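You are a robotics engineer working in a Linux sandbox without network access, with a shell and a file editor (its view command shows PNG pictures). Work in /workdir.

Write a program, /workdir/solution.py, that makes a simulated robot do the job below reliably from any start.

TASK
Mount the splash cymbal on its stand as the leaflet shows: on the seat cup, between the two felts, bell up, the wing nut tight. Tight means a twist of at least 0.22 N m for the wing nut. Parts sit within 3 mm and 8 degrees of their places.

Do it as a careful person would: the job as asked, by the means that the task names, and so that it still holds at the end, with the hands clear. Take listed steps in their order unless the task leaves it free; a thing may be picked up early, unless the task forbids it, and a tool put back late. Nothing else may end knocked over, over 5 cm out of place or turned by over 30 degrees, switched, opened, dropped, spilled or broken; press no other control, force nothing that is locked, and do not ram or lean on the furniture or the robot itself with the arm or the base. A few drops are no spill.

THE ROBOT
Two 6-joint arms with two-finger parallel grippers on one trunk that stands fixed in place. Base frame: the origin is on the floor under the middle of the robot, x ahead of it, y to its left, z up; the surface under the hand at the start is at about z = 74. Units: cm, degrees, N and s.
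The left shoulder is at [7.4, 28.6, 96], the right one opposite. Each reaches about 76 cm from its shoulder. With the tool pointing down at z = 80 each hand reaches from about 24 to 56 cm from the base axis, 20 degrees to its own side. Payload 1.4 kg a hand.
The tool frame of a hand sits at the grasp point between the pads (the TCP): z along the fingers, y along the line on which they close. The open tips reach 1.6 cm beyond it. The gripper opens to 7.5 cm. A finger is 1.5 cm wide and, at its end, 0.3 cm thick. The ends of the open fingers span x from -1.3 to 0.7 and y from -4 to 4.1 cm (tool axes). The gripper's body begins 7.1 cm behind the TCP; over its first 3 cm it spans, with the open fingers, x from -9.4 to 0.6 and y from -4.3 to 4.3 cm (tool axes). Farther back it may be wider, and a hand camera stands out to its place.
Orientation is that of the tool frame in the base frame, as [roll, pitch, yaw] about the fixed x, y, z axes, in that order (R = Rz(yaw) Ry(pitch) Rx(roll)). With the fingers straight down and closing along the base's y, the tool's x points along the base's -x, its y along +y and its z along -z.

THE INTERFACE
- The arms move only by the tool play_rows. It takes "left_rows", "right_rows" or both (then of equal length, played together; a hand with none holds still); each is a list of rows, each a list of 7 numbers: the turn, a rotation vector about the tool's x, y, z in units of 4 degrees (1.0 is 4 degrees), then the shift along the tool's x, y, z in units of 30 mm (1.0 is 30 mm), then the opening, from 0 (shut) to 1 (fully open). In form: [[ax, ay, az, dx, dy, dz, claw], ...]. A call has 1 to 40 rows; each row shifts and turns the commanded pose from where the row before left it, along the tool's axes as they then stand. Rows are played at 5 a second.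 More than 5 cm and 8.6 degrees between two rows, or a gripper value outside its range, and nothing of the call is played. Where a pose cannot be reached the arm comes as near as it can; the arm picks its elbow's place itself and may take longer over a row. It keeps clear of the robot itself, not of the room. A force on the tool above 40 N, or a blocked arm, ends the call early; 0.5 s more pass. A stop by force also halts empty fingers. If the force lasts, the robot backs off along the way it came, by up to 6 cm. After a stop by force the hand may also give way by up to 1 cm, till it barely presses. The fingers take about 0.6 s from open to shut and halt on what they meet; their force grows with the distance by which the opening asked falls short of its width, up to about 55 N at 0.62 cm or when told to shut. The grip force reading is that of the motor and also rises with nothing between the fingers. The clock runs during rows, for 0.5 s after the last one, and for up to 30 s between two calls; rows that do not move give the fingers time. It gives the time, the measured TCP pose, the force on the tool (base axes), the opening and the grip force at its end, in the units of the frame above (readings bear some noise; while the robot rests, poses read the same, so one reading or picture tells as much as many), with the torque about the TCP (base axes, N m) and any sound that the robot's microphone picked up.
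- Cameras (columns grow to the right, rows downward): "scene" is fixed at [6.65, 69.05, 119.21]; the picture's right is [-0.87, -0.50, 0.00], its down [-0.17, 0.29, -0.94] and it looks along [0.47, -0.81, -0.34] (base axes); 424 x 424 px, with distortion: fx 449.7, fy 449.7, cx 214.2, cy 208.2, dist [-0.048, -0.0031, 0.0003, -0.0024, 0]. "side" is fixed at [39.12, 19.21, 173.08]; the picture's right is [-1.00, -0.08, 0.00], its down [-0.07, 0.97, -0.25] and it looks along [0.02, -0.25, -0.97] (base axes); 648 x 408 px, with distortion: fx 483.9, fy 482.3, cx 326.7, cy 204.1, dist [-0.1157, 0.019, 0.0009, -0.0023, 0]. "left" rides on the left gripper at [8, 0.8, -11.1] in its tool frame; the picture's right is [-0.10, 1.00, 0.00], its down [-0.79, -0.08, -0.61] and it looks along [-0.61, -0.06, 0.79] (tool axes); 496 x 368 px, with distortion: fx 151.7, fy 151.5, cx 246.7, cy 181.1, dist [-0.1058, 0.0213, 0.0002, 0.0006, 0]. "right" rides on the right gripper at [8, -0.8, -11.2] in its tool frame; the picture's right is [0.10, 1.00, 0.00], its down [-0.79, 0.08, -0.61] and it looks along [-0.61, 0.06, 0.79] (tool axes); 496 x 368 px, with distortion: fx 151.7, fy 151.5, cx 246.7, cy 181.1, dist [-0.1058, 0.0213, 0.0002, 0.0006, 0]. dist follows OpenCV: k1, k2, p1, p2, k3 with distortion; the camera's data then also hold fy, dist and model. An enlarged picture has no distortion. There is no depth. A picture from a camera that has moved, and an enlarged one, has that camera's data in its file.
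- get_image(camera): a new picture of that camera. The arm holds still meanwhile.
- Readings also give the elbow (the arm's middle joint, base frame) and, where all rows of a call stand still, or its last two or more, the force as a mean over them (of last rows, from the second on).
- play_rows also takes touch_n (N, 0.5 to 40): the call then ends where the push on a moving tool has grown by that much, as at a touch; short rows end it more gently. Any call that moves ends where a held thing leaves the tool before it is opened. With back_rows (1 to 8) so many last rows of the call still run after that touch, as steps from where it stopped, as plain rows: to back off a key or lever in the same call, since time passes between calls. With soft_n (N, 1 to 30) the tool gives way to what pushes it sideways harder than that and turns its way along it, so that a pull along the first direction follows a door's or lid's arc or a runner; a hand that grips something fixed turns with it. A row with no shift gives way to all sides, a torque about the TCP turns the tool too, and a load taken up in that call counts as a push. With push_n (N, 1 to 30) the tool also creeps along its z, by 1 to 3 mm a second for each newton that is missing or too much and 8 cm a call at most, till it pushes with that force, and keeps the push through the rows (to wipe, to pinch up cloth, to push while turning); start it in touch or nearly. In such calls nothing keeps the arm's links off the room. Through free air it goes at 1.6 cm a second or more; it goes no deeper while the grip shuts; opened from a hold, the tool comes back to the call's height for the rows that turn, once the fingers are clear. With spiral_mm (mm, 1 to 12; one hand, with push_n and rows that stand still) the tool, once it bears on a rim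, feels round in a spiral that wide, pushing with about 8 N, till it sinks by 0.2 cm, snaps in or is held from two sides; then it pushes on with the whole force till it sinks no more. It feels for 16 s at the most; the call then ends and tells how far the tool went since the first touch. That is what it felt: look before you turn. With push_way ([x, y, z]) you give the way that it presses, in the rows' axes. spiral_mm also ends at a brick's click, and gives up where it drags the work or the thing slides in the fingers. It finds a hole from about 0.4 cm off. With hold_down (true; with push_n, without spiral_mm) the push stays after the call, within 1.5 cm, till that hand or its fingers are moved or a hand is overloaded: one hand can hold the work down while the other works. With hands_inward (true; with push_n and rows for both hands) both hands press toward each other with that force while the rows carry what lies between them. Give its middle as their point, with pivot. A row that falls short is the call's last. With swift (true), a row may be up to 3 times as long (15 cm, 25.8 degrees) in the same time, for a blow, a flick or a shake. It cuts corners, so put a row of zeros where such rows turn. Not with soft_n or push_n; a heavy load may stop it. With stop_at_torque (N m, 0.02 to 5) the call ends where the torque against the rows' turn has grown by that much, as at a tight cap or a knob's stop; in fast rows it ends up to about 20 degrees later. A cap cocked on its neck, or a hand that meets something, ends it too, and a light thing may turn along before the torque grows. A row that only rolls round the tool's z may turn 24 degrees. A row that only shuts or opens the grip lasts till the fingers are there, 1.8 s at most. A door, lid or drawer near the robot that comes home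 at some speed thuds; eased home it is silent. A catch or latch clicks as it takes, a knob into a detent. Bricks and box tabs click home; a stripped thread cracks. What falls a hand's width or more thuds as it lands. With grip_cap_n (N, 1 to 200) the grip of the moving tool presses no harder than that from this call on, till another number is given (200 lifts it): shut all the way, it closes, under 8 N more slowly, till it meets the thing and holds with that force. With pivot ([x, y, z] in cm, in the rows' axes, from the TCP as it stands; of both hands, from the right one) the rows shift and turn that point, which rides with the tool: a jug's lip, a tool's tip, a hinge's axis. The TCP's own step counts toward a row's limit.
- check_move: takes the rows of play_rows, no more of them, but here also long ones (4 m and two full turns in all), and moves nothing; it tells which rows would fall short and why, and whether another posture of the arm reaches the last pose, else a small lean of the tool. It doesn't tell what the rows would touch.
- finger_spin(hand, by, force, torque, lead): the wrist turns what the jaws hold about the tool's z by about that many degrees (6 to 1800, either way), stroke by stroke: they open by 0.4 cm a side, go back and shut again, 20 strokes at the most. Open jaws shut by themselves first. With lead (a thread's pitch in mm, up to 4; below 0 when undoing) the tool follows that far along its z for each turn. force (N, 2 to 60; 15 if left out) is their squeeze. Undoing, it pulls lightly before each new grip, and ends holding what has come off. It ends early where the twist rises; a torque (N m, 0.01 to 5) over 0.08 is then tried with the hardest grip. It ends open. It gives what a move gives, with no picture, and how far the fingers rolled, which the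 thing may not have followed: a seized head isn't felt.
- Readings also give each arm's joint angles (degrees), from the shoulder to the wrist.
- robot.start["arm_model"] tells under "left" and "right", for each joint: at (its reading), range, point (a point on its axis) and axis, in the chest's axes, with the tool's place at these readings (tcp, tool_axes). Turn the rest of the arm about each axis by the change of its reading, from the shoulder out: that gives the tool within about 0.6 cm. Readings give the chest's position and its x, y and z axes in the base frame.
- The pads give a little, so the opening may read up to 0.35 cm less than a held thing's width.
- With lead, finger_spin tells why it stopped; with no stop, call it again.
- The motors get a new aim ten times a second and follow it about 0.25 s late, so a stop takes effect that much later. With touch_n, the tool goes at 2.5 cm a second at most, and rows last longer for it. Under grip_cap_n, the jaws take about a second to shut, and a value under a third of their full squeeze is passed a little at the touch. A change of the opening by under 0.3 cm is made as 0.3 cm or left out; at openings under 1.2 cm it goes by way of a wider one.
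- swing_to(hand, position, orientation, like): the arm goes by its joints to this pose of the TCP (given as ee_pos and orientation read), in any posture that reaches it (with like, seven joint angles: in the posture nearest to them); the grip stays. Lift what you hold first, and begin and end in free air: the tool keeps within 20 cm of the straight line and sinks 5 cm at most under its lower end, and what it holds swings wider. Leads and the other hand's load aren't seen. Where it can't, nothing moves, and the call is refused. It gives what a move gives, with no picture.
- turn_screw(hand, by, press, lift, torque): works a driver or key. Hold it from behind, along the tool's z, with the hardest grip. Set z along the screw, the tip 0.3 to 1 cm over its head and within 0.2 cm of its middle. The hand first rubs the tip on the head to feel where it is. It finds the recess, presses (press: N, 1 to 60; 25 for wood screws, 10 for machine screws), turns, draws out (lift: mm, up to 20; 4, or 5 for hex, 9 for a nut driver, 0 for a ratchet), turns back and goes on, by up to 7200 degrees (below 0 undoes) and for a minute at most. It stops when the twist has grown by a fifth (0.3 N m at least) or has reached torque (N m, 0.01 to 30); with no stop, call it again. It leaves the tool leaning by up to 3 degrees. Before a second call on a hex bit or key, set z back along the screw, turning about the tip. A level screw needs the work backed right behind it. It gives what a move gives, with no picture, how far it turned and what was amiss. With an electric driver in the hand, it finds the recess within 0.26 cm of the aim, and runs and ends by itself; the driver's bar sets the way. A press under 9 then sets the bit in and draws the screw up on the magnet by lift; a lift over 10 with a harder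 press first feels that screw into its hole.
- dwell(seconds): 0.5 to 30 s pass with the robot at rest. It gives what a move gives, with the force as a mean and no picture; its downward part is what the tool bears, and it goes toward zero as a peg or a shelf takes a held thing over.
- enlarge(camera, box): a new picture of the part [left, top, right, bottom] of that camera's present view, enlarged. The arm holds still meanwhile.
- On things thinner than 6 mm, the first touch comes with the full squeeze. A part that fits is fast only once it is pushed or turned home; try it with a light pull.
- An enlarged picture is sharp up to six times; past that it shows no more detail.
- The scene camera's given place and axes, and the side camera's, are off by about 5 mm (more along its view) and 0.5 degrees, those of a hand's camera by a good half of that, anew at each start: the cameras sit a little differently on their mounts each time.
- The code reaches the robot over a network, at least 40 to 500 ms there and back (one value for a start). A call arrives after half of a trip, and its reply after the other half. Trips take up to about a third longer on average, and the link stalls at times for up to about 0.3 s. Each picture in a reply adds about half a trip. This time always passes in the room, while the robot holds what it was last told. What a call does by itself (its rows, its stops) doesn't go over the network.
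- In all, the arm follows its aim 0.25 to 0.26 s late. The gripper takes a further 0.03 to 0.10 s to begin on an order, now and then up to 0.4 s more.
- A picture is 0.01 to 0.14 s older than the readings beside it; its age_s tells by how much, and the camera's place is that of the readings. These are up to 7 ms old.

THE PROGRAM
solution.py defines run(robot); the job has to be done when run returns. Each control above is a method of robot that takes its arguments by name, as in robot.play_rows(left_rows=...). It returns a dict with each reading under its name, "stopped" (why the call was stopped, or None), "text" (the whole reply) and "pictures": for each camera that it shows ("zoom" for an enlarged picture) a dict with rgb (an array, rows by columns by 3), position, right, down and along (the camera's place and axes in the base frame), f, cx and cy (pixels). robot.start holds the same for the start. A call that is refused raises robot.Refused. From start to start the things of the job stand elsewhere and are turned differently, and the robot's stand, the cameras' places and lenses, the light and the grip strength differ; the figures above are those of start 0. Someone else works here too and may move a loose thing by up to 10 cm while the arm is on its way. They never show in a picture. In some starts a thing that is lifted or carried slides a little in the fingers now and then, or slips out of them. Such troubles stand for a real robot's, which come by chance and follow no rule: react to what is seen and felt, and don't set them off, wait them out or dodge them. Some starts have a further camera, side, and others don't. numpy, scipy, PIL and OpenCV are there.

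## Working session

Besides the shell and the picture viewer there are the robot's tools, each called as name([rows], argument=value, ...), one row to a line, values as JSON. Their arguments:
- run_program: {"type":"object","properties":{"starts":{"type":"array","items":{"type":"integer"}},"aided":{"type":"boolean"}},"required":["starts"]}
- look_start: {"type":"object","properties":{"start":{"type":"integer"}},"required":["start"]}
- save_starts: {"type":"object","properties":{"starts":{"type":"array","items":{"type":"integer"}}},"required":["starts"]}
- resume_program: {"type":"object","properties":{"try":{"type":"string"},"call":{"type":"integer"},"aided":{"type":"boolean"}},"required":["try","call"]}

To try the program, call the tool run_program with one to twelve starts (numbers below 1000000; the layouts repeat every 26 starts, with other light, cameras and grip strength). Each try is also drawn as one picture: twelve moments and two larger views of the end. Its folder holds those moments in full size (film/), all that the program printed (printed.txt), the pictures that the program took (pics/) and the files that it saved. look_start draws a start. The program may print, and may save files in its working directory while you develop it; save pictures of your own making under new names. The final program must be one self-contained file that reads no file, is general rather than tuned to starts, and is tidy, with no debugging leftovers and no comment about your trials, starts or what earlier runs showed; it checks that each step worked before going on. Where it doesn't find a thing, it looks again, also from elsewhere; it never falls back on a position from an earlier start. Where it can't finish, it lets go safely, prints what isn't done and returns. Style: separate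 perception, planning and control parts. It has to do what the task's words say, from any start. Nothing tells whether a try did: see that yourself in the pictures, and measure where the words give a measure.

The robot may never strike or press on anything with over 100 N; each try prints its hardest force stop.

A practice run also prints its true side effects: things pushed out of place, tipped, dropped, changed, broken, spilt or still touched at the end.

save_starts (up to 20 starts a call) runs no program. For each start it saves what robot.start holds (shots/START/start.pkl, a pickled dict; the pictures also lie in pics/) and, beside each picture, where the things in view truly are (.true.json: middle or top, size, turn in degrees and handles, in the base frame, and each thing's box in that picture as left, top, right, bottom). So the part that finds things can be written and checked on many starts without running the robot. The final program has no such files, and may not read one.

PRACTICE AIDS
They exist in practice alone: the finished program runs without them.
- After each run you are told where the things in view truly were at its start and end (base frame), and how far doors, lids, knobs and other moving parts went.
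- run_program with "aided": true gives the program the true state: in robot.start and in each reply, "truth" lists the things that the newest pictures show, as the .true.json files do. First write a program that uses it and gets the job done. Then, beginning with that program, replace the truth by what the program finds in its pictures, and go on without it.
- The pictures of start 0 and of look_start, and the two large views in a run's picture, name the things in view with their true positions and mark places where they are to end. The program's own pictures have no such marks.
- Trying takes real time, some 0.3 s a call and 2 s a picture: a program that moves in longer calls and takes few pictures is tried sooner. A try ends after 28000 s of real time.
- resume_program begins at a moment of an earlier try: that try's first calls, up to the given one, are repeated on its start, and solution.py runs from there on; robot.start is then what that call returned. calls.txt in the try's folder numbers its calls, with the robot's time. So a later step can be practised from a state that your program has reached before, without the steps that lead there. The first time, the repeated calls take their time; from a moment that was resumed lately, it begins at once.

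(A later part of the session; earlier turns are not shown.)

```bash
cd /workdir; cat src/d_scene.py
```

```text
# ======================================================================================
# Perception: the scene
# ======================================================================================

GLIMPSED, SEEN, SURE = 0.35, 0.5, 0.65  # levels of agreement between an outline and the picture


def wide_view(arm):
    return View(arm.robot.get_image(camera=arm.side)["pictures"][arm.side], arm.hand, arm.mount)


def enlarged_view(arm, wide, middle, half_width):
    half = wide.size * np.clip(half_width / wide.size[0], 1 / 12, 1 / 2)
    middle = np.clip(middle, half, wide.size - half)
    box = [float(v) for v in (*(middle - half), *(middle + half))]
    return View(arm.robot.enlarge(camera=arm.side, box=box)["pictures"]["zoom"], arm.hand, arm.mount)


def close_view(arm, wide, point, radius):
    """An enlarged picture of a ball round a point."""
    rim = wide.project(point + circle(radius, 0, 4) @ wide.pose.R.T)
    middle = wide.project(point)
    return enlarged_view(arm, wide, middle, (abs(rim - middle).max(0) * wide.size[0] / wide.size).max())


def calibrate_camera(arm, wide):
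    """Find where the hand's camera truly sits, from the outline of the open fingers."""
    view = enlarged_view(arm, wide, wide.project(arm.pose.out([-1, 0, 0])), wide.size[0] / 8)
    camera, fingers = Thing([], arm.mount), Thing(finger_wires(arm.OPENING))
    view.carrier, view.mount = camera, Pose()
    sigma = spread(0.25, 0.3)
    search(camera, sigma, [Trace(view, fingers)])
    traces, _ = refine({camera: (arm.mount, sigma)}, lambda: [Trace(view, fingers)], (6, 3, 2))
    if agreement(traces) >= SEEN:
        arm.mount = wide.mount = camera.pose
        arm.calibrated = True


def plan_view(view, xs, ys, z, cover):
    """A picture laid out on a level plane: the cells' places, their colours, which are seen."""
    cells = np.stack(np.meshgrid(xs, ys, [z], indexing="ij"), -1)[:, :, 0]
    return cells, view.sample(view.project(cells)), view.shows(cells, cover)


def blobs(image, size):
    """High where an image has a round bright patch, low along lines."""
    a, b, c = (-gaussian_filter(image, size, order) * size ** 2 for order in ((2, 0), (1, 1), (0, 2)))
    return (a + c) / 2 - np.hypot((a - c) / 2, b)


def board_in(view):
    """Roughly where a view puts the grey board."""
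    cells, colours, seen = plan_view(view, np.arange(15, 80), np.arange(-60, 61), BOARD_Z, [view.carrier])
    grey = -log_colour(colours) @ LOOKS["grey"]
    grey = np.clip(grey - np.median(grey[seen]) - 0.15, -0.15, 0.15) * seen
    offsets = np.stack(np.mgrid[-32:33, -32:33], -1)
    fits = []
    for yaw in range(-90, 90, 4):
        beyond = (abs(offsets @ yawed(yaw)[:2, :2]) - BOARD_HALF).max(-1)
        template = (beyond < 4) * np.where(beyond < 0, 1.0, -1.0)
        score = cv2.filter2D(grey, -1, template, borderType=cv2.BORDER_CONSTANT)
        fits.append((score.max(), yaw, score.argmax()))
    _, yaw, cell = max(fits)
    return Pose(cells.reshape(-1, 3)[cell], yawed(yaw))


def turned_round(kind, tilt, roll):
    """Axes with a tilt and a roll, at azimuths all round."""
    R = Rotation.from_euler("XZ", [tilt, roll], degrees=True).as_matrix()
    count = 9 if kind is NUT and tilt % 180 == 0 else int(17.5 * np.sin(np.radians(tilt))) + 1
    return [yawed(yaw) @ R for yaw in np.linspace(0, 360 if tilt % 180 else 180, count, endpoint=False)]


def resting_axes(kind):
    return [turned_round(kind, tilt, roll) for tilt, roll in kind.rests]


def leaning_axes(kind):
    tilts, rolls = range(20, 100 if kind is FELT else 180, 20), range(0, 180, 30 if kind is NUT else 180)
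    return [[R for tilt, roll in product(tilts, rolls) for R in turned_round(kind, tilt, roll)]]


def along_sight(eye, x, z):
    """Where the lines of sight through some points meet a level."""
    return eye + (x - eye) * (z - eye[2]) / (x[..., 2:] - eye[2])


class Scene:
    """What is known of the things; the board is the reference for every other pose."""

    def __init__(self, arms):
        self.arms = arms
        self.board, self.stand = Thing(BOARD), Part(STAND)
        self.parts = [Part(kind, seat) for kind, seat in STACK]
        self.cymbal, self.peg = self.parts[2], Thing(PEG)

    def bodies(self):
        return [part for part in (self.stand, *self.parts) if part.known]

    def obstacles(self, apart):
        """Points on all things but one."""
        return np.vstack([thing.points() for thing in (self.peg, *self.bodies()) if thing is not apart])

    def cover(self, thing):
        return [other for other in self.bodies() + [arm.hand for arm in self.arms] if other is not thing]

    def other(self, arm):
        return self.arms[arm is self.arms[0]]

    def landmarks(self):
        return [self.board, self.stand] if self.stand.known else [self.board]

    def on_rod(self, height):
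        return self.stand.pose.p + height * UP

    def beyond_board(self, x):
        return (abs(self.board.pose.into(x)[..., :2]) - BOARD_HALF).max(-1)

    def ground(self, x):
        """The height of what lies below some points: table, board, the stand's foot or the mounted cymbal."""
        level = BOARD_Z - BOARD_THICKNESS * (self.beyond_board(x) > 0.4)
        for part, (radii, heights), there in ((self.stand, FOOT_TOP, self.stand.known),
                                              (self.cymbal, CYMBAL_TOP, self.cymbal.mounted)):
            r, z = length((x - part.pose.p)[..., :2]), part.pose.p[2]
            level = np.where(there & (r < radii[-1]) & (x[..., 2] > z), z + np.interp(r, radii, heights), level)
        return level

    def under_cymbal(self, part):
        offset = part.middle - self.cymbal.pose.p
        return self.cymbal.mounted and offset[2] < 0 and length(offset[:2]) < CYMBAL.radius + 5

    def traces(self, views, things):
        return [Trace(view, thing, self.cover(thing)) for view in views for thing in things]

    def find_board(self, views):
        """Place the board, and both hands against it, from a wide view of each hand."""
        priors = {arm.hand: (arm.pose, arm.bias.sigma()) for arm in self.arms}
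        apparent = [board_in(view) for view in views]
        self.board.pose = apparent[0]
        for view, pose in zip(views, apparent):
            view.carrier.pose = self.board.pose @ pose.inv() @ view.carrier.pose
            for sigma in spread(1.5, 2.0), spread(0.7, 1.0), spread(0.3, 0.4):
                search(view.carrier, sigma, self.traces([view], [self.board]))
        priors[self.board] = (self.board.pose, spread([8, 8, 0], [0, 0, 20]))
        traces, covariance = refine(priors, lambda: self.traces(views, [self.board]), (5, 5, 3, 3, 2))
        found = all(agreement([t for t in traces if t.view is view]) >= SEEN for view in views)
        for arm in self.arms:
            seen, arm.hand.pose = arm.pose, priors[arm.hand][0]
            if found:
                arm.observe(seen, np.diag(spread(0.1, 0.15) ** 2))
        return found

    def look(self, arm):
        """A wide picture, with the hand's pose corrected by the board and the stand."""
        wide = wide_view(arm)
        guess, stand, doubt = arm.pose, self.stand.pose, np.hypot(arm.bias.sigma(), spread(0.1, 0.15))
        for sigma in doubt, 2.5 * doubt:
            search(arm.hand, sigma, self.traces([wide], self.landmarks()))
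            priors = {arm.hand: (guess, 2 * sigma), self.stand: (stand, spread([0.08, 0.08, 0], 0))}
            traces, covariance = refine(priors, lambda: self.traces([wide], self.landmarks()))
            seen, arm.hand.pose = arm.pose, guess
            if agreement(traces, self.board) >= SEEN:
                break
            self.stand.pose = stand
        else:
            return wide
        arm.observe(seen, covariance[:6, :6])
        in_sight = sum(len(trace.x) for trace in traces if trace.thing is self.stand) > 40
        if in_sight and agreement(traces, self.stand) < SEEN / 2:
            self.stand.known = False
        self.restack()
        return wide

    def restack(self):
        for part in self.parts:
            if part.mounted:
                part.pose = Pose(self.on_rod(part.pose.p[2] - BOARD_Z), part.pose.R)

    def locate(self, part, views, sigma):
        """Refine a part's pose; gives the share of its outline that the pictures bear out."""
        guess = part.pose
        search(part, sigma, self.traces(views, [part]))
        search(part, sigma / 3, self.traces(views, [part]), 200)
        traces, _ = refine({part: (guess, 2 * sigma)}, lambda: self.traces(views, [part]))
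        return agreement(traces)

    def best_of(self, part, views, groups, sigma):
        """Put a part at the best of some guesses, the first group being the likeliest; gives its agreement."""
        fine = []
        for poses in groups:
            rough = []
            for part.pose in poses:
                rough.append((search(part, sigma, self.traces(views, [part]), 100 + 600 // len(poses)), part.pose))
            handicap = 0.05 if fine else 0
            for _, part.pose in sorted(rough, key=lambda fit: -fit[0])[:min(2 + len(poses) // 25, 8)]:
                fine.append((self.locate(part, views, sigma / 2) - handicap, part.pose))
        score, part.pose = max(fine, key=lambda fit: fit[0])
        return score

    def spots(self, part, view, floor):
        """Places over a floor where something of the part's colour and size stands out, each with a score."""
        kind, eye, cell = part.kind, view.pose.p, part.kind.radius / 7
        x, y, _ = self.board.pose.p
        xs, ys = np.arange(max(x - 26, 19), x + LEAFLET_GAP, cell), np.arange(y - 44, y + 44, cell)
        cells, colours, seen = plan_view(view, xs, ys, floor + (5.5 if kind is CYMBAL else 1.7), self.cover(part))
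        behind, tones = along_sight(eye, cells, floor), log_colour(colours)
        seen &= view.shows(behind, [other for other in self.parts if other.known and not other.mounted])
        seen &= self.ground(cells) > floor - 1
        beyond = self.beyond_board(behind)
        on_board = beyond < 0
        if not seen.any():
            return []
        if kind.look in LOOKS:
            board, table = (np.median(tones[seen & region if (seen & region).any() else seen], axis=0)
                            for region in (on_board, ~on_board))
            cue = (np.where(on_board[..., None], board, table) - tones) @ LOOKS[kind.look]
        else:
            cue = 2 * length(tones - gaussian_filter(tones, (2, 2, 0)))
            seen &= (beyond < -0.3) | (beyond > 1.5)
        score = blobs(np.maximum(cue, 0) * binary_erosion(seen, iterations=3), 4.5) * np.where(on_board, 1, 0.7)
        peaks = (score == maximum_filter(score, 13)) & (score > 0.025)
        return list(zip(score[peaks], cells[peaks]))

    def likely_spots(self, part, view):
        floors = [BOARD_Z] + [self.cymbal.pose.p[2]] * int(self.cymbal.mounted)
        ranked = sorted((spot for floor in floors for spot in self.spots(part, view, floor)), key=lambda spot: -spot[0])
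        spots = [spot for _, spot in ranked[:4]]
        if part.origin is not None and view.shows(part.origin[None], self.cover(part))[0]:
            spots.insert(1, along_sight(view.pose.p, part.origin, part.origin[2] + 0.7))
        return spots

    def lying_at(self, part, R, eye, spot, raised=0.0):
        """The pose with given axes in which a part is seen at a spot and touches the ground."""
        if part.kind is STAND:
            return Pose(along_sight(eye, spot, BOARD_Z + 0.8) - 0.8 * UP)
        places = along_sight(eye, spot, spot[2] + np.arange(2.5, -6, -0.07)[:, None]) - R[:, 2] * min(
            part.kind.height / 2, 1.0)
        points = places[:, None] + Thing(part.solids, Pose(R=R)).points()
        return Pose(places[((points[..., 2] - self.ground(points)).min(1) < raised + 0.04).argmax()], R)

    def credit(self, part, view):
        """How far a fit is believed: less where other things hide much of it, not at all if its colour is wrong."""
        trace = Trace(view, part, self.cover(part))
        if not len(trace.x) or length(trace.tint() - part.kind.tint) > 0.38:
            return 0.0
        return min(len(trace.x) / len(Trace(view, part).x) / 0.7, 1)

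    def find(self, part, arm, wide):
        """Look for a part in a wide view and check the likely spots in enlarged ones.

        The poses in which it rests on level ground are tried first, then those in which it may lean on something.
        """
        kind, eye = part.kind, wide.pose.p
        slack = 0.2 + 0.15 * kind.radius
        part.known, part.mounted, best = False, False, (0, part.pose)
        spots, views = self.likely_spots(part, wide), {}
        rounds = [(resting_axes(kind), 0, spread([slack, slack, 0.03], [1, 1, 7]), SEEN)]
        if kind is CYMBAL:
            rounds.insert(0, ([[np.eye(3)]], PEG_HEIGHT, *rounds[0][2:]))
        if kind is not STAND and self.stand.known:
            rounds.append((leaning_axes(kind), 0, spread(slack, 8), SURE))
        for (groups, raised, sigma, enough), (i, spot) in product(rounds, enumerate(spots)):
            if i not in views:
                views[i] = close_view(arm, wide, spot, 1.5 * kind.radius + 1.5)
            poses = [[self.lying_at(part, R, eye, spot, raised) for R in group] for group in groups]
            lead = self.best_of(part, [views[i]], poses, sigma) * self.credit(part, views[i]) - enough
            if lead > best[0]:
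                best = lead, part.pose
            if lead > 0.15:
                break
        part.known, part.pose = best[0] > 0, best[1]
        if part.known:
            self.note(part)
        return part.known

    def note(self, part):
        """Draw what follows from where a part was found."""
        part.origin = part.middle
        if part.kind is CYMBAL and not part.handled and part.pose.p[2] > BOARD_Z + PEG_HEIGHT - 1:
            self.peg.pose = Pose([*part.pose.p[:2], BOARD_Z])
        if part.kind is STAND:
            part.pose = Pose([*part.pose.p[:2], BOARD_Z])
            self.restack()

    def find_on_rod(self, part, arms):
        """Look for a part that was let go on the rod, and note whether it lies on its seat."""
        R = yawed(bearing(part.pose.R[:, 0]))
        if part.kind is NUT:
            place = self.on_rod(np.clip(part.pose.p[2] - BOARD_Z, part.seat, ROD_TOP))
            groups = [[Pose(place, yawed(yaw) @ R) for yaw in yaws] for yaws in ([0], range(20, 180, 20))]
        else:
            heights = np.arange(part.seat, ROD_TOP - part.kind.hole, 0.4)
            groups = [[Pose(self.on_rod(height), R) for height in some] for some in (heights[:1], heights[1:])]
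        part.pose, part.mounted = groups[0][0], False
        part.known = self.gauge(part, arms, groups) >= SEEN
        miss = part.pose.p - self.on_rod(ROD_TOP if part.kind is NUT else part.seat)
        leeway = 2 if part.kind is NUT else 1  # a nut on its thread must never be lifted
        part.mounted = part.known and max(length(miss[:2]) / 0.6, miss[2] / 0.3, part.pose.tilt() / 8) < leeway

    def confirm(self, part, arm, wide):
        """Check from close by that a part is still where it was, and refine its pose."""
        view = close_view(arm, wide, part.middle, part.kind.radius + 2)
        level = part.pose.tilt() < 4 and abs(part.pose.p[2] - BOARD_Z) < 0.3
        sigma = spread([0.3, 0.3, 0.03], [1, 1, 5]) if level else spread(0.3, [2, 2, 5])
        part.known = self.locate(part, [view], sigma) >= SEEN
        return part.known

    def gauge(self, part, arms, groups=None):
        """Measure a part against the rod with the cameras of some hands; gives its agreement."""
        wides = [self.look(arm) for arm in arms]
        top = self.on_rod(ROD_TOP - 1)
        balls = [(part.middle, 9), (top, 2.5)] if part.kind is CYMBAL else [((part.middle + top) / 2, 3.4)]
        closes = [close_view(arm, wide, *ball) for arm, wide in zip(arms, wides) for ball in balls]
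        priors = {arm.hand: (arm.pose, spread(0.15, 0.25)) for arm in arms}
        priors[self.stand] = (self.stand.pose, spread([0.05, 0.05, 0], 0))
        groups = groups or [[part.pose]]
        for arm in arms:
            own = [view for view in closes if view.carrier is arm.hand]
            search(arm.hand, spread(0.06, 0.05), self.traces(own, [self.stand]))
        fits = []
        for sigma in spread(0.12, 2), spread(0.35, 6), spread(0.6, 12):
            fits.append((self.best_of(part, closes, groups, sigma) - 0.05 * len(fits), part.pose))
            if fits[-1][0] >= SEEN:
                break
        _, part.pose = max(fits, key=lambda fit: fit[0])
        priors[part] = (part.pose, spread(0.2, 3))
        traces, covariance = refine(
            priors, lambda: self.traces(wides, self.landmarks()) + self.traces(closes, [self.stand, part]))
        if agreement(traces, part) < GLIMPSED:
            part.pose = groups[0][0]
        gap = self.stand.pose.p - part.pose.p
        for i, arm in enumerate(arms):
            arm.observe(arm.pose, covariance[6 * i:6 * i + 6, 6 * i:6 * i + 6])
        self.stand.pose = Pose([*(part.pose.p + gap)[:2], BOARD_Z])
        self.restack()
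        return agreement(traces, part)
```

```bash
cd /workdir; cat src/e_planning.py
```

```text
# ======================================================================================
# Planning
# ======================================================================================

LYING = 55  # the tilt from which a part has to be stood up


class Setback(Exception):
    """A step did not work out."""


class Impasse(Exception):
    """A step did not work out however often it was tried."""


class Chain:
    """Forward and inverse kinematics of one arm, for many postures at once."""
    JOINTS = [0, 1, 3, 4, 5, 6]
    STRETCHED = 23  # the elbow's angle at which the arm is all but straight

    def __init__(self, start, side):
        model = start["arm_model"][side]
        chest = Pose(start["chest position"], np.array(start["chest axes"]).T)
        self.home = np.radians(model["at"])[self.JOINTS]
        self.low, self.high = np.radians(model["range"])[self.JOINTS].T
        self.low[2] = np.radians(self.STRETCHED)
        self.points = chest.out(model["point"])[self.JOINTS]
        self.axes = unit(np.array(model["axis"]) @ chest.R.T)[self.JOINTS]
        self.tool = Pose(chest.out(model["tcp"]), turn(turn_of(chest.R @ np.array(model["tool_axes"]).T)))

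    def frames(self, q):
        """Tool position, tool axes, Jacobian and joint places for each row of q."""
        q = np.atleast_2d(q)
        R, t = np.tile(np.eye(3), (len(q), 1, 1)), np.zeros((len(q), 3))
        points, axes = [], []
        for point, axis, angle in zip(self.points, self.axes, (q - self.home).T):
            points.append(R @ point + t)
            axes.append(R @ axis)
            R = R @ turn(angle[:, None] * axis)
            t = points[-1] - R @ point
        p, points, axes = R @ self.tool.p + t, np.stack(points, 1), np.stack(axes, 1)
        jacobian = np.concatenate([np.cross(axes, p[:, None] - points), axes], 2).transpose(0, 2, 1)
        return p, R @ self.tool.R, jacobian, points

    def poses(self, q):
        return [Pose(p, R) for p, R in zip(*self.frames(q)[:2])]

    def solve(self, poses, seed):
        """Joint angles for each pose, and how far they fall short of it."""
        goal_p, goal_R = np.array([a.p for a in poses]), np.array([a.R for a in poses])
        q = np.broadcast_to(seed, (len(poses), 6)).copy()
        weight = np.array([1, 1, 1, 20, 20, 20.0])
        for _ in range(60):
            p, R, jacobian, _ = self.frames(q)
            miss = np.c_[goal_p - p, turn_of(goal_R @ R.transpose(0, 2, 1))] * weight
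            if abs(miss).max() < 1e-4:
                break
            Jt = jacobian.transpose(0, 2, 1) * weight
            step = np.linalg.solve(Jt @ Jt.transpose(0, 2, 1) + 0.05 * np.eye(6), Jt @ miss[..., None])[..., 0]
            q = np.clip(q + step / np.maximum(abs(step).max(1, keepdims=True) / 0.3, 1), self.low, self.high)
        return q, np.linalg.norm(miss, axis=1)

    def margin(self, q):
        """Degrees to the nearest joint limit; those of a stretched elbow gain little and count less."""
        return np.degrees(np.minimum((q - self.low) / [1, 1, 3, 1, 1, 1], self.high - q).min(-1))

    def links(self, q):
        """Points along the forearm and the wrist."""
        joints = self.frames(q)[3]
        return np.hstack([np.linspace(joints[:, i], joints[:, i + 1], n, axis=1) for i, n in ((2, 9), (3, 4), (4, 3))])

    def balls(self, q):
        """The same, with points in the hand."""
        p, R = self.frames(q)[:2]
        return np.hstack([self.links(q), p[:, None] + HAND_BALLS @ R.transpose(0, 2, 1)])


def way_in(kind, pose):
    """The poses that lead to a grip; the first is the one to look from."""
    if kind is CYMBAL:
        inward, ahead = pose.R[:, 0], pose.R[:, 2]
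        return [pose.shifted(d) for d in (9 * UP + 4 * inward - 2 * ahead, 7 * UP - 3.5 * inward, -3.5 * inward, 0)]
    return [pose.shifted(height * upward(pose)) for height in (4, 1.2, 0)]


def way_out(kind, pose):
    if kind is CYMBAL:
        return [pose.shifted(up * UP - 3.5 * pose.R[:, 0]) for up in (0, 3)]
    return [pose.shifted(0.8 * upward(pose) - 2.2 * pose.R[:, 2])]


def upward(hand):
    """The steepest way up along the faces of the fingers."""
    return unit(UP - hand.R[2, 1] * hand.R[:, 1])


def upright(hand, held, place):
    """The pose to which a hand has to go so that what it holds stands upright at a place."""
    return Pose(place, turn_between(held.R[:, 2], UP) @ held.R) @ held.inv() @ hand


def offering(kind, hand, held, place):
    """The pose that holds a part ready for the rod, with its hole at a place."""
    pose = upright(hand, held, place - kind.hole * UP)
    return pose.turned(turn(unit(np.cross(UP, pose.R[:, 2])) * np.radians(kind.dip)), place)


def astride(nut, azimuth, lean):
    """The pose from which a nut on the rod is turned."""
    R = leaning(azimuth, lean)
    return Pose(nut.pose.out(1.4 * UP) - R @ NUT.grip.pad, R)


class Planner:
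    """Chooses hand poses that the arms reach and that keep clear of the scene."""
    CLEAR = 2.5  # room round a travelling hand
    EASY_REACH, ASIDE = 43, 21  # ahead of the robot and beside the stand, where a part can be gripped from any side
    DETOURS = [(0, 0), (5, 0), (11, 0), (18, 0), (0, 6), (6, 7), (13, 9), (21, 9)]  # up, back
    VIEWPOINTS = [(-16, 18, 24, -10, 18), (-5, 25, 20, -25, 25), (-20, 9, 22, 0, 12)]  # from the board; azimuth, lean

    def __init__(self, scene):
        self.scene = scene
        self.scatter = 0.0  # chance added to the costs, so that a choice that keeps failing is varied

    def cheapest(self, options, complaint):
        """The option with the least cost, which is its first entry; gives the other entries."""
        best = min(options, key=lambda option: option[0] + self.scatter * RANDOM.random(), default=None)
        if best is None:
            raise Setback(complaint)
        return best[1:]

    def margins(self, arm, poses):
        """Degrees to the nearest joint limit at each pose; below zero where the arm cannot take it."""
        q, short = arm.joints_for(poses)
        return np.where((short < 0.02) & (self.link_room(arm, q) > 0.3), arm.chain.margin(q), -1)

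    def link_room(self, arm, q):
        """The distance from the forearm and the wrist to the things, the table and the trunk, in each posture."""
        links = arm.chain.links(q)
        near = KDTree(self.scene.obstacles(arm.load)).query(links)[0]
        gaps = near, links[..., 2] - BOARD_Z, self.before_leaflet(links), TRUNK.distance(arm.chain.balls(q))
        return np.hstack(gaps).min(1) - LINK_RADIUS

    def arm_room(self, arm, solids, q):
        """The distance from an arm and the solids of its hand to the other arm, in each posture."""
        other = self.scene.other(arm)
        balls = other.chain.balls(other.q)[0]
        local = np.array([pose.into(balls) for pose in arm.bias.true_poses(q)])
        links = KDTree(balls).query(arm.chain.links(q))[0] - LINK_RADIUS
        return np.hstack([links] + [solid.distance(local) for solid in solids]).min(1) - LINK_RADIUS

    def before_leaflet(self, x):
        x = self.scene.board.pose.into(x)
        return LEAFLET_GAP + 0.5 * x[..., 2] - x[..., 0]

    def heights(self, solids, poses):
        corners = np.vstack([solid.points for solid in solids])
        placed = np.array([pose.out(corners) for pose in poses])
        return (placed[..., 2] - self.scene.ground(placed)).min(1)

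    def room(self, solids, poses, apart):
        """The distance from some solids to the leaflet and to all things but one, at each pose."""
        points, corners = self.scene.obstacles(apart), np.vstack([solid.points for solid in solids])
        leaflet = self.before_leaflet(np.array([pose.out(corners) for pose in poses])).min(1)
        local = np.array([pose.into(points) for pose in poses])
        return np.min([leaflet] + [solid.distance(local).min(1) for solid in solids], axis=0)

    def crowding(self, arm, legs):
        """By how much a route comes too near to anything; near its ends less room will do."""
        solids = hand_solids(arm.width) + [HAND_CAMERA]
        if arm.load:
            solids.append(Hull(arm.pose.into(arm.load.points())))
        path = np.vstack([np.linspace(a, b, int(np.degrees(abs(b - a).max()) / 3) + 2) for a, b in zip(legs, legs[1:])])
        poses = arm.bias.true_poses(path)
        room = np.min([self.room(solids, poses, arm.load), self.heights(solids, poses), self.link_room(arm, path),
                       self.arm_room(arm, solids, path)], axis=0)
        way = np.r_[0, np.cumsum(length(np.diff([pose.p for pose in poses], axis=0)))]
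        needed = np.minimum(room[0] + 0.1 * way, room[-1] + 0.1 * (way[-1] - way)) - 0.1
        return max((np.minimum(needed, self.CLEAR) - room).max(), 0)

    def route(self, arm, goal):
        """Postures that lead to a goal, by way of points above or behind both ends where need be.

        A load is rather lifted to its height first than carried up on a slant.
        """
        ends = []
        for pose in arm.pose, goal:
            backward = -unit(pose.R[:, 2] * [1, 1, 0])
            q, short = arm.joints_for([pose.shifted(up * UP + back * backward) for up, back in self.DETOURS])
            ends.append(q[short < 0.02])
        if short[0] >= 0.02:
            raise Setback(f"the {arm.side} arm does not reach its goal")
        routes = [np.array([arm.q, a, b, ends[1][0]]) for a, b in product([arm.q, *ends[0]], ends[1])]
        efforts = [length(np.diff(legs, axis=0)).sum() for legs in routes]
        if arm.load:
            efforts += 0.05 * np.maximum([goal.p[2] - arm.bias.true_poses(legs[1])[0].p[2] for legs in routes], 0)
        best, least = None, np.inf
        for i in np.argsort(efforts):
            if efforts[i] < least and (cost := efforts[i] + 3 * self.crowding(arm, routes[i])) < least:
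                best, least = routes[i], cost
        if self.crowding(arm, best) > self.CLEAR - 0.5:
            raise Setback(f"the {arm.side} arm has no clear way")
        return [b for a, b in zip(best, best[1:]) if length(b - a) > 0.003]

    def swivel(self, arm, poses, centre):
        """The middle and the half width of the turns about a vertical axis that keep some poses in reach."""
        yaws = np.arange(0, 360, 5)
        margins = self.margins(arm, [pose.turned(yawed(yaw), centre) for yaw in yaws for pose in poses])
        blocked = yaws[margins.reshape(len(yaws), -1).min(1) < 3]
        gaps = np.diff(np.r_[blocked, blocked[0] + 360])
        return wrapped(blocked[gaps.argmax()] + gaps.max() / 2), gaps.max() / 2 - 5

    def threading(self, arm, kind, hand, held):
        """The pose that holds a part over the rod, and the half width of the arm's swivel there.

        It lies in the middle of the swivel; for the nut, at the end from which it is screwed on.
        """
        top = self.scene.on_rod(ROD_TOP)
        poses = [offering(kind, hand, held, top + height * UP) for height in (2.2, -kind.depth)]
        middle, half = self.swivel(arm, poses, top)
        return poses[0].turned(yawed(middle + np.clip(half - 5, 0, 50) * (kind is NUT)), top), half

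    def across(self, arm, place):
        """Whether a place lies on the other arm's side of the stand."""
        return arm.sign * (place - self.scene.stand.pose.p)[1] < 0

    def grips(self, arm, part, axes):
        """Poses that close on a part, each with its cost."""
        kind, solids = part.kind, hand_solids(part.grip.opening) + [HAND_CAMERA]
        poses = [Pose(part.hold - R @ part.grip.pad, R) for R in axes]
        lifts = np.maximum(0.2 - self.heights(solids, poses), 0)
        ways = [way_in(kind, pose.shifted(lift * UP)) for pose, lift in zip(poses, lifts)]
        margins = np.minimum(*(self.margins(arm, [way[end] for way in ways]) for end in (0, -1)))
        remote = length(part.hold - arm.chain.points[0]) / 30 + self.across(arm, part.origin)
        for way, lift, margin in zip(ways, lifts, margins):
            if margin > 2 and lift < 0.5 and (room := self.room(solids, way, part).min()) > 0.15:
                yield 3 / np.sqrt(margin) + 2 * max(1.5 - room, 0) + remote, way[-1]

    def takings(self, part):
        """Ways to take a part with the most useful grip that it allows where it lies; notes that grip."""
        kind, tilt = part.kind, part.pose.tilt()
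        for part.grip, plan, suitable in ((kind.grip, self.grasps, tilt < LYING),
                                          (kind.by_faces, self.rightings, tilt > 30 and kind is not CYMBAL),
                                          (ANYHOW, self.snatches, kind is not CYMBAL)):
            if suitable and (options := list(plan(part))):
                return options
        part.grip = kind.grip
        return []

    def grasps(self, part):
        """Ways to take a part that stands or leans to the rod: cost, arm and pose."""
        kind, tilt = part.kind, turn_between(UP, part.pose.R[:, 2])
        azimuths = bearing(tilt.T @ part.pose.R[:, 0]) + np.array([-90, 90]) if kind is NUT else range(-180, 180, 10)
        frames = [np.eye(3)] if part.pose.tilt() < 6 else [tilt] if kind is CYMBAL else [tilt, np.eye(3)]
        for arm, lean, frame in product(self.scene.arms, kind.leans, frames):
            axes = [frame @ leaning(azimuth, lean, kind.roll * arm.sign) for azimuth in azimuths]
            for cost, pose in sorted(self.grips(arm, part, axes), key=lambda grip: grip[0])[:2 * len(frames) - 1]:
                over_rod, half = self.threading(arm, kind, pose, part.gripped(pose))
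                narrow = max((60 if kind is NUT else 25) - half, 0) / 10
                if half >= 0:
                    yield cost + narrow + abs(180 - over_rod.tilt() - kind.leans[0]) / 15, arm, pose

    def rightings(self, part):
        """Ways to take a lying part by its faces and stand it up."""
        _, flank, axis = part.pose.R.T
        down = -flank * np.sign(flank[2]) if part.kind is NUT else unit(axis * axis[2] - UP)
        leans = np.radians(range(-20, 21, 10) if part.kind is NUT else range(-50, 51, 10))
        for arm, closing in product(self.scene.arms, (axis, -axis)):
            axes = [turn(axis * lean) @ np.c_[np.cross(closing, down), closing, down] for lean in leans]
            grips = [(cost + length(pose.R[:, 2] - down), pose) for cost, pose in self.grips(arm, part, axes)]
            yield from self.transfers(arm, part, grips)

    def snatches(self, part):
        """Ways to take a part anyhow and put it down elsewhere."""
        for arm, lean, sector in product(self.scene.arms, (10, 30, 42, 49), range(-180, 180, 60)):
            axes = [leaning(azimuth, lean) for azimuth in range(sector, sector + 60, 10)]
            yield from self.transfers(arm, part, self.grips(arm, part, axes))

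    def transfers(self, arm, part, grips):
        """The best of some grips, with the cost of putting the part down added."""
        for cost, pose in sorted(grips, key=lambda grip: grip[0])[:1]:
            for ending in sorted(ending for ending, _ in self.setting_down(arm, part, pose, part.pose))[:1]:
                yield cost + ending, arm, pose

    def free_spot(self, part):
        """Where a part is put down: the cymbal on its peg, any other on the board, in the open and in easy reach."""
        if part.kind is CYMBAL:
            return self.scene.peg.pose.p + (PEG_HEIGHT + CYMBAL.hole) * UP
        spots = self.scene.board.pose.out(block(range(-7, 6), range(-24, 25), [0]))
        room = KDTree(self.scene.obstacles(part)[:, :2]).query(spots[:, :2])[0]
        y = self.scene.stand.pose.p[1]
        wish = [self.EASY_REACH, y + np.copysign(self.ASIDE, part.origin[1] - y), BOARD_Z]
        return spots[(length(spots - wish) + 4 * np.maximum(6 - room, 0)).argmin()]

    def placings(self, arm, part, hand, held):
        """Poses in which a held part touches its free spot, each with its cost.

        One that leans a little falls upright by itself. One that cannot be stood up at once
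        is laid with its top toward the robot, from where it can.
        """
        spot = self.free_spot(part)
        if part.kind is CYMBAL:
            yield from ((0, offering(CYMBAL, hand, held, spot).turned(yawed(yaw), spot)) for yaw in range(0, 360, 5))
            return
        level = upright(hand, held, spot)
        dipping, outward = unit(np.cross(UP, level.R[:, 2])), unit((spot - arm.chain.points[0]) * [1, 1, 0])
        ways = [(abs(tilt) / 10 if abs(tilt) < LYING else 17, level.turned(turn(dipping * np.radians(tilt)), spot))
                for tilt in (*np.arange(-part.kind.steady, part.kind.steady + 1, 7.5), -115, -90, 90, 115)]
        ways.append((15 if held.tilt() < 150 else 30, hand.shifted(spot - held.p)))
        for (cost, pose), yaw in product(ways, range(0, 360, 15)):
            pose = pose.turned(yawed(yaw), spot)
            placed = Thing(part.solids, pose @ hand.inv() @ held)
            cost += (placed.pose.tilt() > LYING) * 4 * placed.pose.R[:, 2] @ outward
            yield cost, pose.shifted((spot[2] - placed.points()[:, 2].min()) * UP)

    def setting_down(self, arm, part, hand, held):
        """Those placings that the arm can make, raised where the hand would meet the ground."""
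        shut, opened = (hand_solids(width) + [HAND_CAMERA] for width in (part.grip.widths[1], part.grip.opening))
        costs, poses = zip(*self.placings(arm, part, hand, held))
        drops = np.maximum(-self.heights(shut, poses), 0)
        poses = [pose.shifted(drop * UP) for pose, drop in zip(poses, drops)]
        margins = np.minimum(*(self.margins(arm, [pose.shifted(up * UP) for pose in poses]) for up in (0, 4)))
        for pose, cost, margin, drop in zip(poses, costs, margins, drops):
            if margin > 2 and drop < 1 and (room := self.room(opened, [pose], part)[0]) > 0.15:
                yield cost + 3 / np.sqrt(margin) + 2 * max(1.5 - room, 0) + 6 * drop, pose

    def strokes(self, nut):
        """The arm, the lean and the range of azimuths with which the nut is best turned."""
        options = []
        for arm, lean in product(self.scene.arms, (33, 40, 47)):
            pose = astride(nut, 0, lean)
            middle, half = self.swivel(arm, [pose.shifted(up * UP) for up in (-1.2, 1.8)], nut.pose.p)
            if half >= 50 and self.margins(arm, [astride(nut, middle, lean).shifted(3 * UP)])[0] > 2:
                options.append((lean / 7 + max(70 - half, 0) / 10, arm, lean, middle - 45, middle + min(half, 55)))
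        return self.cheapest(options, "the wing nut is out of reach")

    def post(self, arm):
        """From where a hand watches the other one work at the rod."""
        place = self.scene.on_rod(ROD_TOP) + [-2, 19 * arm.sign, 4]
        poses = [Pose(place, leaning(-15 * arm.sign, lean)) for lean in (28, 38, 48)]
        return poses[np.minimum(self.margins(arm, poses), 8).argmax()]

    def viewpoints(self, part):
        arms = sorted(self.scene.arms, key=lambda arm: length(arm.chain.points[0] - part.pose.p))
        for (x, y, z, azimuth, lean), arm in product(self.VIEWPOINTS, arms):
            pose = Pose(self.scene.board.pose.p + [x, y * arm.sign, z], leaning(azimuth * arm.sign, lean))
            if self.margins(arm, [pose])[0] > 2:
                yield arm, pose

    @staticmethod
    def rest(arm):
        return Pose([28, 36 * arm.sign, 100], leaning(0, 18))
```

```bash
cd /workdir; cat dev/dbg.py; grep -h "sink" runs/048_start*/log.txt | head -60
```

```text
# ---- development harness ----
import pickle, sys, os
np.set_printoptions(precision=2,suppress=True,linewidth=170)
import builtins
LOGF=open('log.txt','a',buffering=1)
def print(*a):
    builtins.print(*a,file=LOGF)
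    t=' '.join(map(str,a))
    if t.startswith(('Setback','Stopped','Not done','The cymbal','   !!','>')) or LOUD: builtins.print(t.replace('; the commanded pose is now the measured one','')[:190])
LOUD=False
class Spy:
    def __init__(s,robot): s.r=robot; s.start=robot.start; s.n=0; s.truth={}; s.Refused=robot.Refused; s.note(robot.start)
    def note(s,r):
        seen={}
        for t in r.get('truth') or []: seen.setdefault(t['name'],[]).append(t)
        s.truth.update(seen)
    def __getattr__(s,k):
        if k.startswith('__') or k=='r': raise AttributeError(k)
        f=getattr(s.r,k)
        def g(**kw):
            r=f(**kw); s.n+=1; s.note(r)
            if k not in('get_image','enlarge'):
                extra=[l for l in r['text'].split('\n') if l and not l.startswith(('time_s','left_','right_','chest','right joints','left joints','stops so far')) and 'stops so far' not in l]
                if extra or r['stopped']: print('   !!',s.n,str(extra)[:300])
            return r
        return g
    def __getstate__(s): return dict(n=s.n,truth=s.truth)
    def __setstate__(s,d): s.__dict__.update(d)
    def T(s,name): return ' '.join(f"{t['centre']} yaw{t['yaw']} tilt{t['tilt']}" for t in s.truth.get(name,[]))
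def overlay(view, traces, scale=2):
    im = cv2.resize((255*(view.rgb[..., ::-1]/255)**.75).astype(np.uint8), None, fx=scale, fy=scale, interpolation=cv2.INTER_CUBIC)
    for t in traces:
        if t.view is not view: continue
        for u, g in zip(t.uv, getattr(t, 'good', np.ones(len(t.uv), bool))):
            cv2.circle(im, (int(((u[0] + .5) * scale - .5) * 16), int(((u[1] + .5) * scale - .5) * 16)), 7, (0, 255, 0) if g else (255, 0, 255), -1, cv2.LINE_AA, 4)
    return im
LAST=[]; NSAVE=[0]
_refine=refine
def refine(*a,**k):
    r=_refine(*a,**k); LAST[:]=r[0]; return r
def shot(tag,views=None,traces=None):
    traces=LAST if traces is None else traces
    views=views or list({id(t.view):t.view for t in traces}.values())
    os.makedirs('ov',exist_ok=True)
    for v in views:
        NSAVE[0]+=1; cv2.imwrite(f'ov/{NSAVE[0]:03d}_{tag}.jpg',overlay(v,traces),[1,90])
Pose.__repr__=lambda s:f'{s.p} t{np.degrees(np.arcsin(s.R[:2,2]))}'
def state(a,tag=''):
    print(f'#{a.robot.n}',tag,a.side[0],a.pose.p,'lag',a.aim.p-a.read_pose().p,'F',a.reading('wrist_force'),'T',a.reading('torque'),'w',a.width,a.reading('grasp_force'))
class Pk(pickle.Pickler):
    def reducer_override(s,o):
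        if isinstance(o,Kind): return (eval,('__import__("builtins").DEVG["%s"]'%{'stand':'STAND','seat cup':'CUP','felt':'FELT','cymbal':'CYMBAL','wing nut':'NUT'}[o.name],))
        if isinstance(o,type) and globals().get(o.__name__) is o: return (eval,('__import__("builtins").DEVG["%s"]'%o.__name__,))
        return NotImplemented
import builtins; builtins.DEVG=globals()
def save(obj,spy,tag):
    for a in obj.arms: a.reply={k:v for k,v in a.reply.items() if k!='pictures'}
    Pk(open(f'state_{spy.n}_{tag}.pkl','wb')).dump(obj); print('saved',spy.n,tag)
def load(path,robot):
    obj=pickle.load(open(path,'rb')); spy=obj.arms[0].robot; spy.r=robot; spy.start=robot.start; spy.Refused=robot.Refused
    return obj,spy

NAMES={'seat cup':'seat cup','wing nut':'wing nut','felt':'cymbal felt','cymbal':'splash cymbal','stand':'cymbal stand'}
SPY=[None]
def al(P): return f'az{bearing(P.R[:,2]):.0f} l{np.degrees(np.arccos(-P.R[2,2])):.0f}'
def log(*a): print(f'#{SPY[0].n}',*a)
def tru(p):
    T=SPY[0].truth.get(NAMES[p.kind.name])
    if not T: return ''
    t=min(T,key=lambda t:length(np.array(t['centre'])-p.middle)); return f"| truth {t['centre']} y{t['yaw']} t{t['tilt']}"
def hook(cls,name,after=None,before=None):
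    f=getattr(cls,name)
    def g(*a,**k):
        c=before(*a,**k) if before else None
        r=f(*a,**k)
        if after: after(r,c,*a,**k)
        return r
    setattr(cls,name,g)
BEST=[0]
hook(Scene,'best_of',lambda r,c,*a:BEST.__setitem__(0,r))
def _find(r,c,s,p,a,w): log('find',p.kind.name,a.side[0],r,f'{BEST[0]:.2f}',*[t.tint() for t in LAST if t.thing is p],p.middle,f't{p.pose.tilt():.0f} y{bearing(p.pose.R[:,0]):.0f}',tru(p)); shot('find_'+p.kind.name,traces=s.traces([LAST[0].view],[p]) if LAST else []); (not r) and shot('findwide',[w],[])
hook(Scene,'find',_find)
hook(Scene,'find_board',lambda r,c,s,v:(log('board',r,s.board.pose.p,f'{bearing(s.board.pose.R[:,0]):.1f} {agreement(LAST):.2f}'),shot('board')))
def _look(r,c,s,a):
    b,t=agreement(LAST,s.board),agreement(LAST,s.stand); d=a.pose.minus(c)
    if b<.62 or t<.4 or length(d[:3])>.5 or VERB: log('look',a.side[0],f'board {b:.2f} stand {t:.2f} d',d[:3],np.degrees(d[3:])); shot('look',[r])
hook(Scene,'look',_look,lambda s,a:a.pose)
hook(Scene,'confirm',lambda r,c,s,p,a,w:(log('confirm',p.kind.name,a.side[0],al(a.pose),r,f'{agreement(LAST):.2f}',p.pose.p-c.p,f't{p.pose.tilt():.0f}',[t.tint() for t in LAST]),shot('confirm')),lambda s,p,a,w:p.pose)
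def _gauge(r,c,s,p,arms,groups=None):
    log('gauge',p.kind.name,r>=GLIMPSED,f'{agreement(LAST,p):.2f} rod {agreement(LAST,s.stand):.2f} hole',p.hole-s.on_rod(ROD_TOP),f't{p.pose.tilt():.1f} y{bearing(p.pose.R[:,0]):.0f} d',p.pose.p-c.p,tru(p),'tint',*[t.tint() for t in LAST if t.thing is p])
    if len(arms)>1 or agreement(LAST,p)<.6 or VERB: shot('gauge',[v for v in {id(t.view):t.view for t in LAST}.values() if v.f[0]>160])
hook(Scene,'gauge',_gauge,lambda s,p,*a:p.pose)
hook(Arm,'take',lambda r,c,a,p:log('take',r,'w',a.width,'F',a.reading('wrist_force'),'off',c),lambda a,p:a.pose.into(p.hold)-p.grip.pad)
hook(Job,'lower',lambda r,c,j,a:log('lower',r,al(a.pose),'F',a.reading('wrist_force'),'w',a.width))
hook(Job,'sink',lambda r,c,j,a,h:SPY[0].n-c>1 and log('sink',f'{h:.1f}',SPY[0].n-c,r),lambda j,a,h:SPY[0].n)
hook(Job,'engage',lambda r,c,j,a:log('engage',r,RISE))
TW=[]; RISE=[0]
hook(Arm,'move',lambda r,c,a,*x,**k:RISE.__setitem__(0,round(float(a.pose.p[2]-c),2)),lambda a,*x,**k:a.pose.p[2])
hook(Arm,'press',lambda r,c,a,*x:TW.append((a.reading('torque')[2],*a.reading('wrist_force'))))
def _screw(r,c,j,a,g):
    T=np.array(TW); log('screw',a.side[0],r,c,'->',al(a.pose),'w',a.width,'T',T[:,0],'Fz',T[-1,3],f'lat {length(T[:,1:3]).max():.1f}',SPY[0].T('cymbal stand')); TW.clear()
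hook(Job,'screw',_screw,lambda j,a,g:al(a.pose))
def _step(j,step,*a):
    if SAVE: save(j,SPY[0],step.__name__+(str(j.scene.parts.index(a[0])) if a else ''))
hook(Job,'persevere',None,_step)
FL=[]
hook(Arm,'follow',lambda r,c,a,path,free=True:FL.append(dict(n=SPY[0].n,side=a.side,q0=c[0],aim0=c[1],x=c[2],path=np.array(path),aim=a.aim_q,q=a.q,dir=a.direction,free=free,J=a.chain.frames(a.q)[2][0],load=a.load and a.load.kind.name,F=a.reading('wrist_force'),T=a.reading('torque'))),lambda a,*x,**k:(a.q,a.aim_q,a.friction.centre.copy()))
def peek(a,tag,x=None):
    w=wide_view(a); p=a.load; v=close_view(a,w,a.pose.out([0,0,1]),3.6); shot(tag,[v],[Trace(v,p,[a.hand])] if p else [])
def _lifted(a,c,j,p):
    if p.grip is not p.kind.grip: peek(a,'lifted'); log('lifted',a.width,tru(p))
hook(Job,'fetch',_lifted)
def _bo(j,a,k):
    if a.load and a.load.known and a.pose.p[2]<80: peek(a,'down'); log('down',al(a.pose),a.width,a.load.middle,f't{a.load.pose.tilt():.0f}',tru(a.load),a.reading('wrist_force'))
hook(Job,'back_off',None,_bo)
def _lg(j):
    for a in j.arms:
        if a.load and not a.load.known:
            wide_view(a); [wide_view(o) for o in j.arms if o is not a]
            print('> lost',a.load.kind.name,'at',a.load.middle,'w',a.width,'from',a.load.origin,'stand',j.scene.stand.pose.p[:2],'now',SPY[0].T(NAMES[a.load.kind.name]))
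hook(Job,'let_go',None,_lg)
VERB=False; SAVE=True
_run=run
def run(robot):
    SPY[0]=Spy(robot); _run(SPY[0]); pickle.dump(FL,open('follow.pkl','wb')); log('end',SPY[0].r.dwell(seconds=.5)['time_s'])
def resume(robot,path):
    job,SPY[0]=load(path,robot); return job
#204 sink -1.9 19 False
#239 sink -1.9 19 False
#261 sink -1.9 7 True
#154 sink -1.9 6 True
#203 sink -1.6 4 True
#64 sink -0.6 6 True
#117 sink -1.6 4 True
#57 sink -1.2 6 True
#174 sink -1.9 7 True
#177 sink -1.9 16 False
#209 sink -1.9 19 False
#240 sink -1.9 18 False
#272 sink -1.9 18 False
#307 sink -1.9 19 False
#336 sink -1.9 16 False
#436 sink -1.6 4 True
#113 sink -1.6 4 True
#189 sink -1.9 18 False
#220 sink -1.9 18 False
#158 sink -1.9 18 False
#181 sink -1.9 7 True
#183 sink -1.9 16 True
#50 sink -0.6 6 True
```

```bash
cd /workdir; for r in runs/039_start* runs/048_start*; do echo $r $(grep -c "Setback" $r/printed.txt) $(tail -1 $r/calls.txt | cut -c1-60); grep -h "Setback" $r/printed.txt | sort | uniq -c; done
```

```text
runs/039_start52 1 674 894.3 s dwell
      1 Setback: the seat cup left the fingers.
runs/039_start53 0 632 1003.1 s dwell
runs/039_start54 0 662 848.9 s dwell
runs/039_start55 0 640 920.5 s dwell
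runs/039_start56 0 639 958.4 s dwell
runs/039_start57 3 755 960.0 s dwell
      1 Setback: the felt left the fingers.
      1 Setback: the seat cup is not where it was.
      1 Setback: the wing nut left the fingers.
runs/039_start58 1 650 987.9 s dwell
      1 Setback: the felt left the fingers.
runs/039_start59 0 653 901.2 s dwell
runs/039_start60 1 718 1327.0 s dwell
      1 Setback: the felt left the fingers.
runs/039_start61 0 682 1017.2 s dwell
runs/039_start62 1 669 855.5 s dwell
      1 Setback: the seat cup is not where it was.
runs/039_start64 1 675 1134.6 s dwell
      1 Setback: the wing nut is not where it was.
runs/048_start78 3 761 966.0 s dwell
      2 Setback: the felt left the fingers.
      1 Setback: the seat cup is not where it was.
runs/048_start79 0 606 795.7 s dwell
runs/048_start80 0 622 963.7 s dwell
runs/048_start81 0 655 1023.9 s dwell
runs/048_start82 3 729 1065.4 s dwell
      1 Setback: the felt is not where it was.
      1 Setback: the felt left the fingers.
      1 Setback: the wing nut left the fingers.
runs/048_start83 1 695 889.0 s dwell
      1 Setback: the felt left the fingers.
runs/048_start84 1 689 914.1 s dwell
      1 Setback: the felt left the fingers.
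runs/048_start85 2 878 1290.0 s dwell
      1 Setback: the cymbal does not go on the rod.
      1 Setback: the wing nut is not where it was.
runs/048_start86 0 762 968.5 s dwell
runs/048_start87 1 710 994.8 s dwell
      1 Setback: the felt is not where it was.
runs/048_start88 0 684 1147.4 s dwell
runs/048_start89 1 661 1004.9 s dwell
      1 Setback: the seat cup is not where it was.
```

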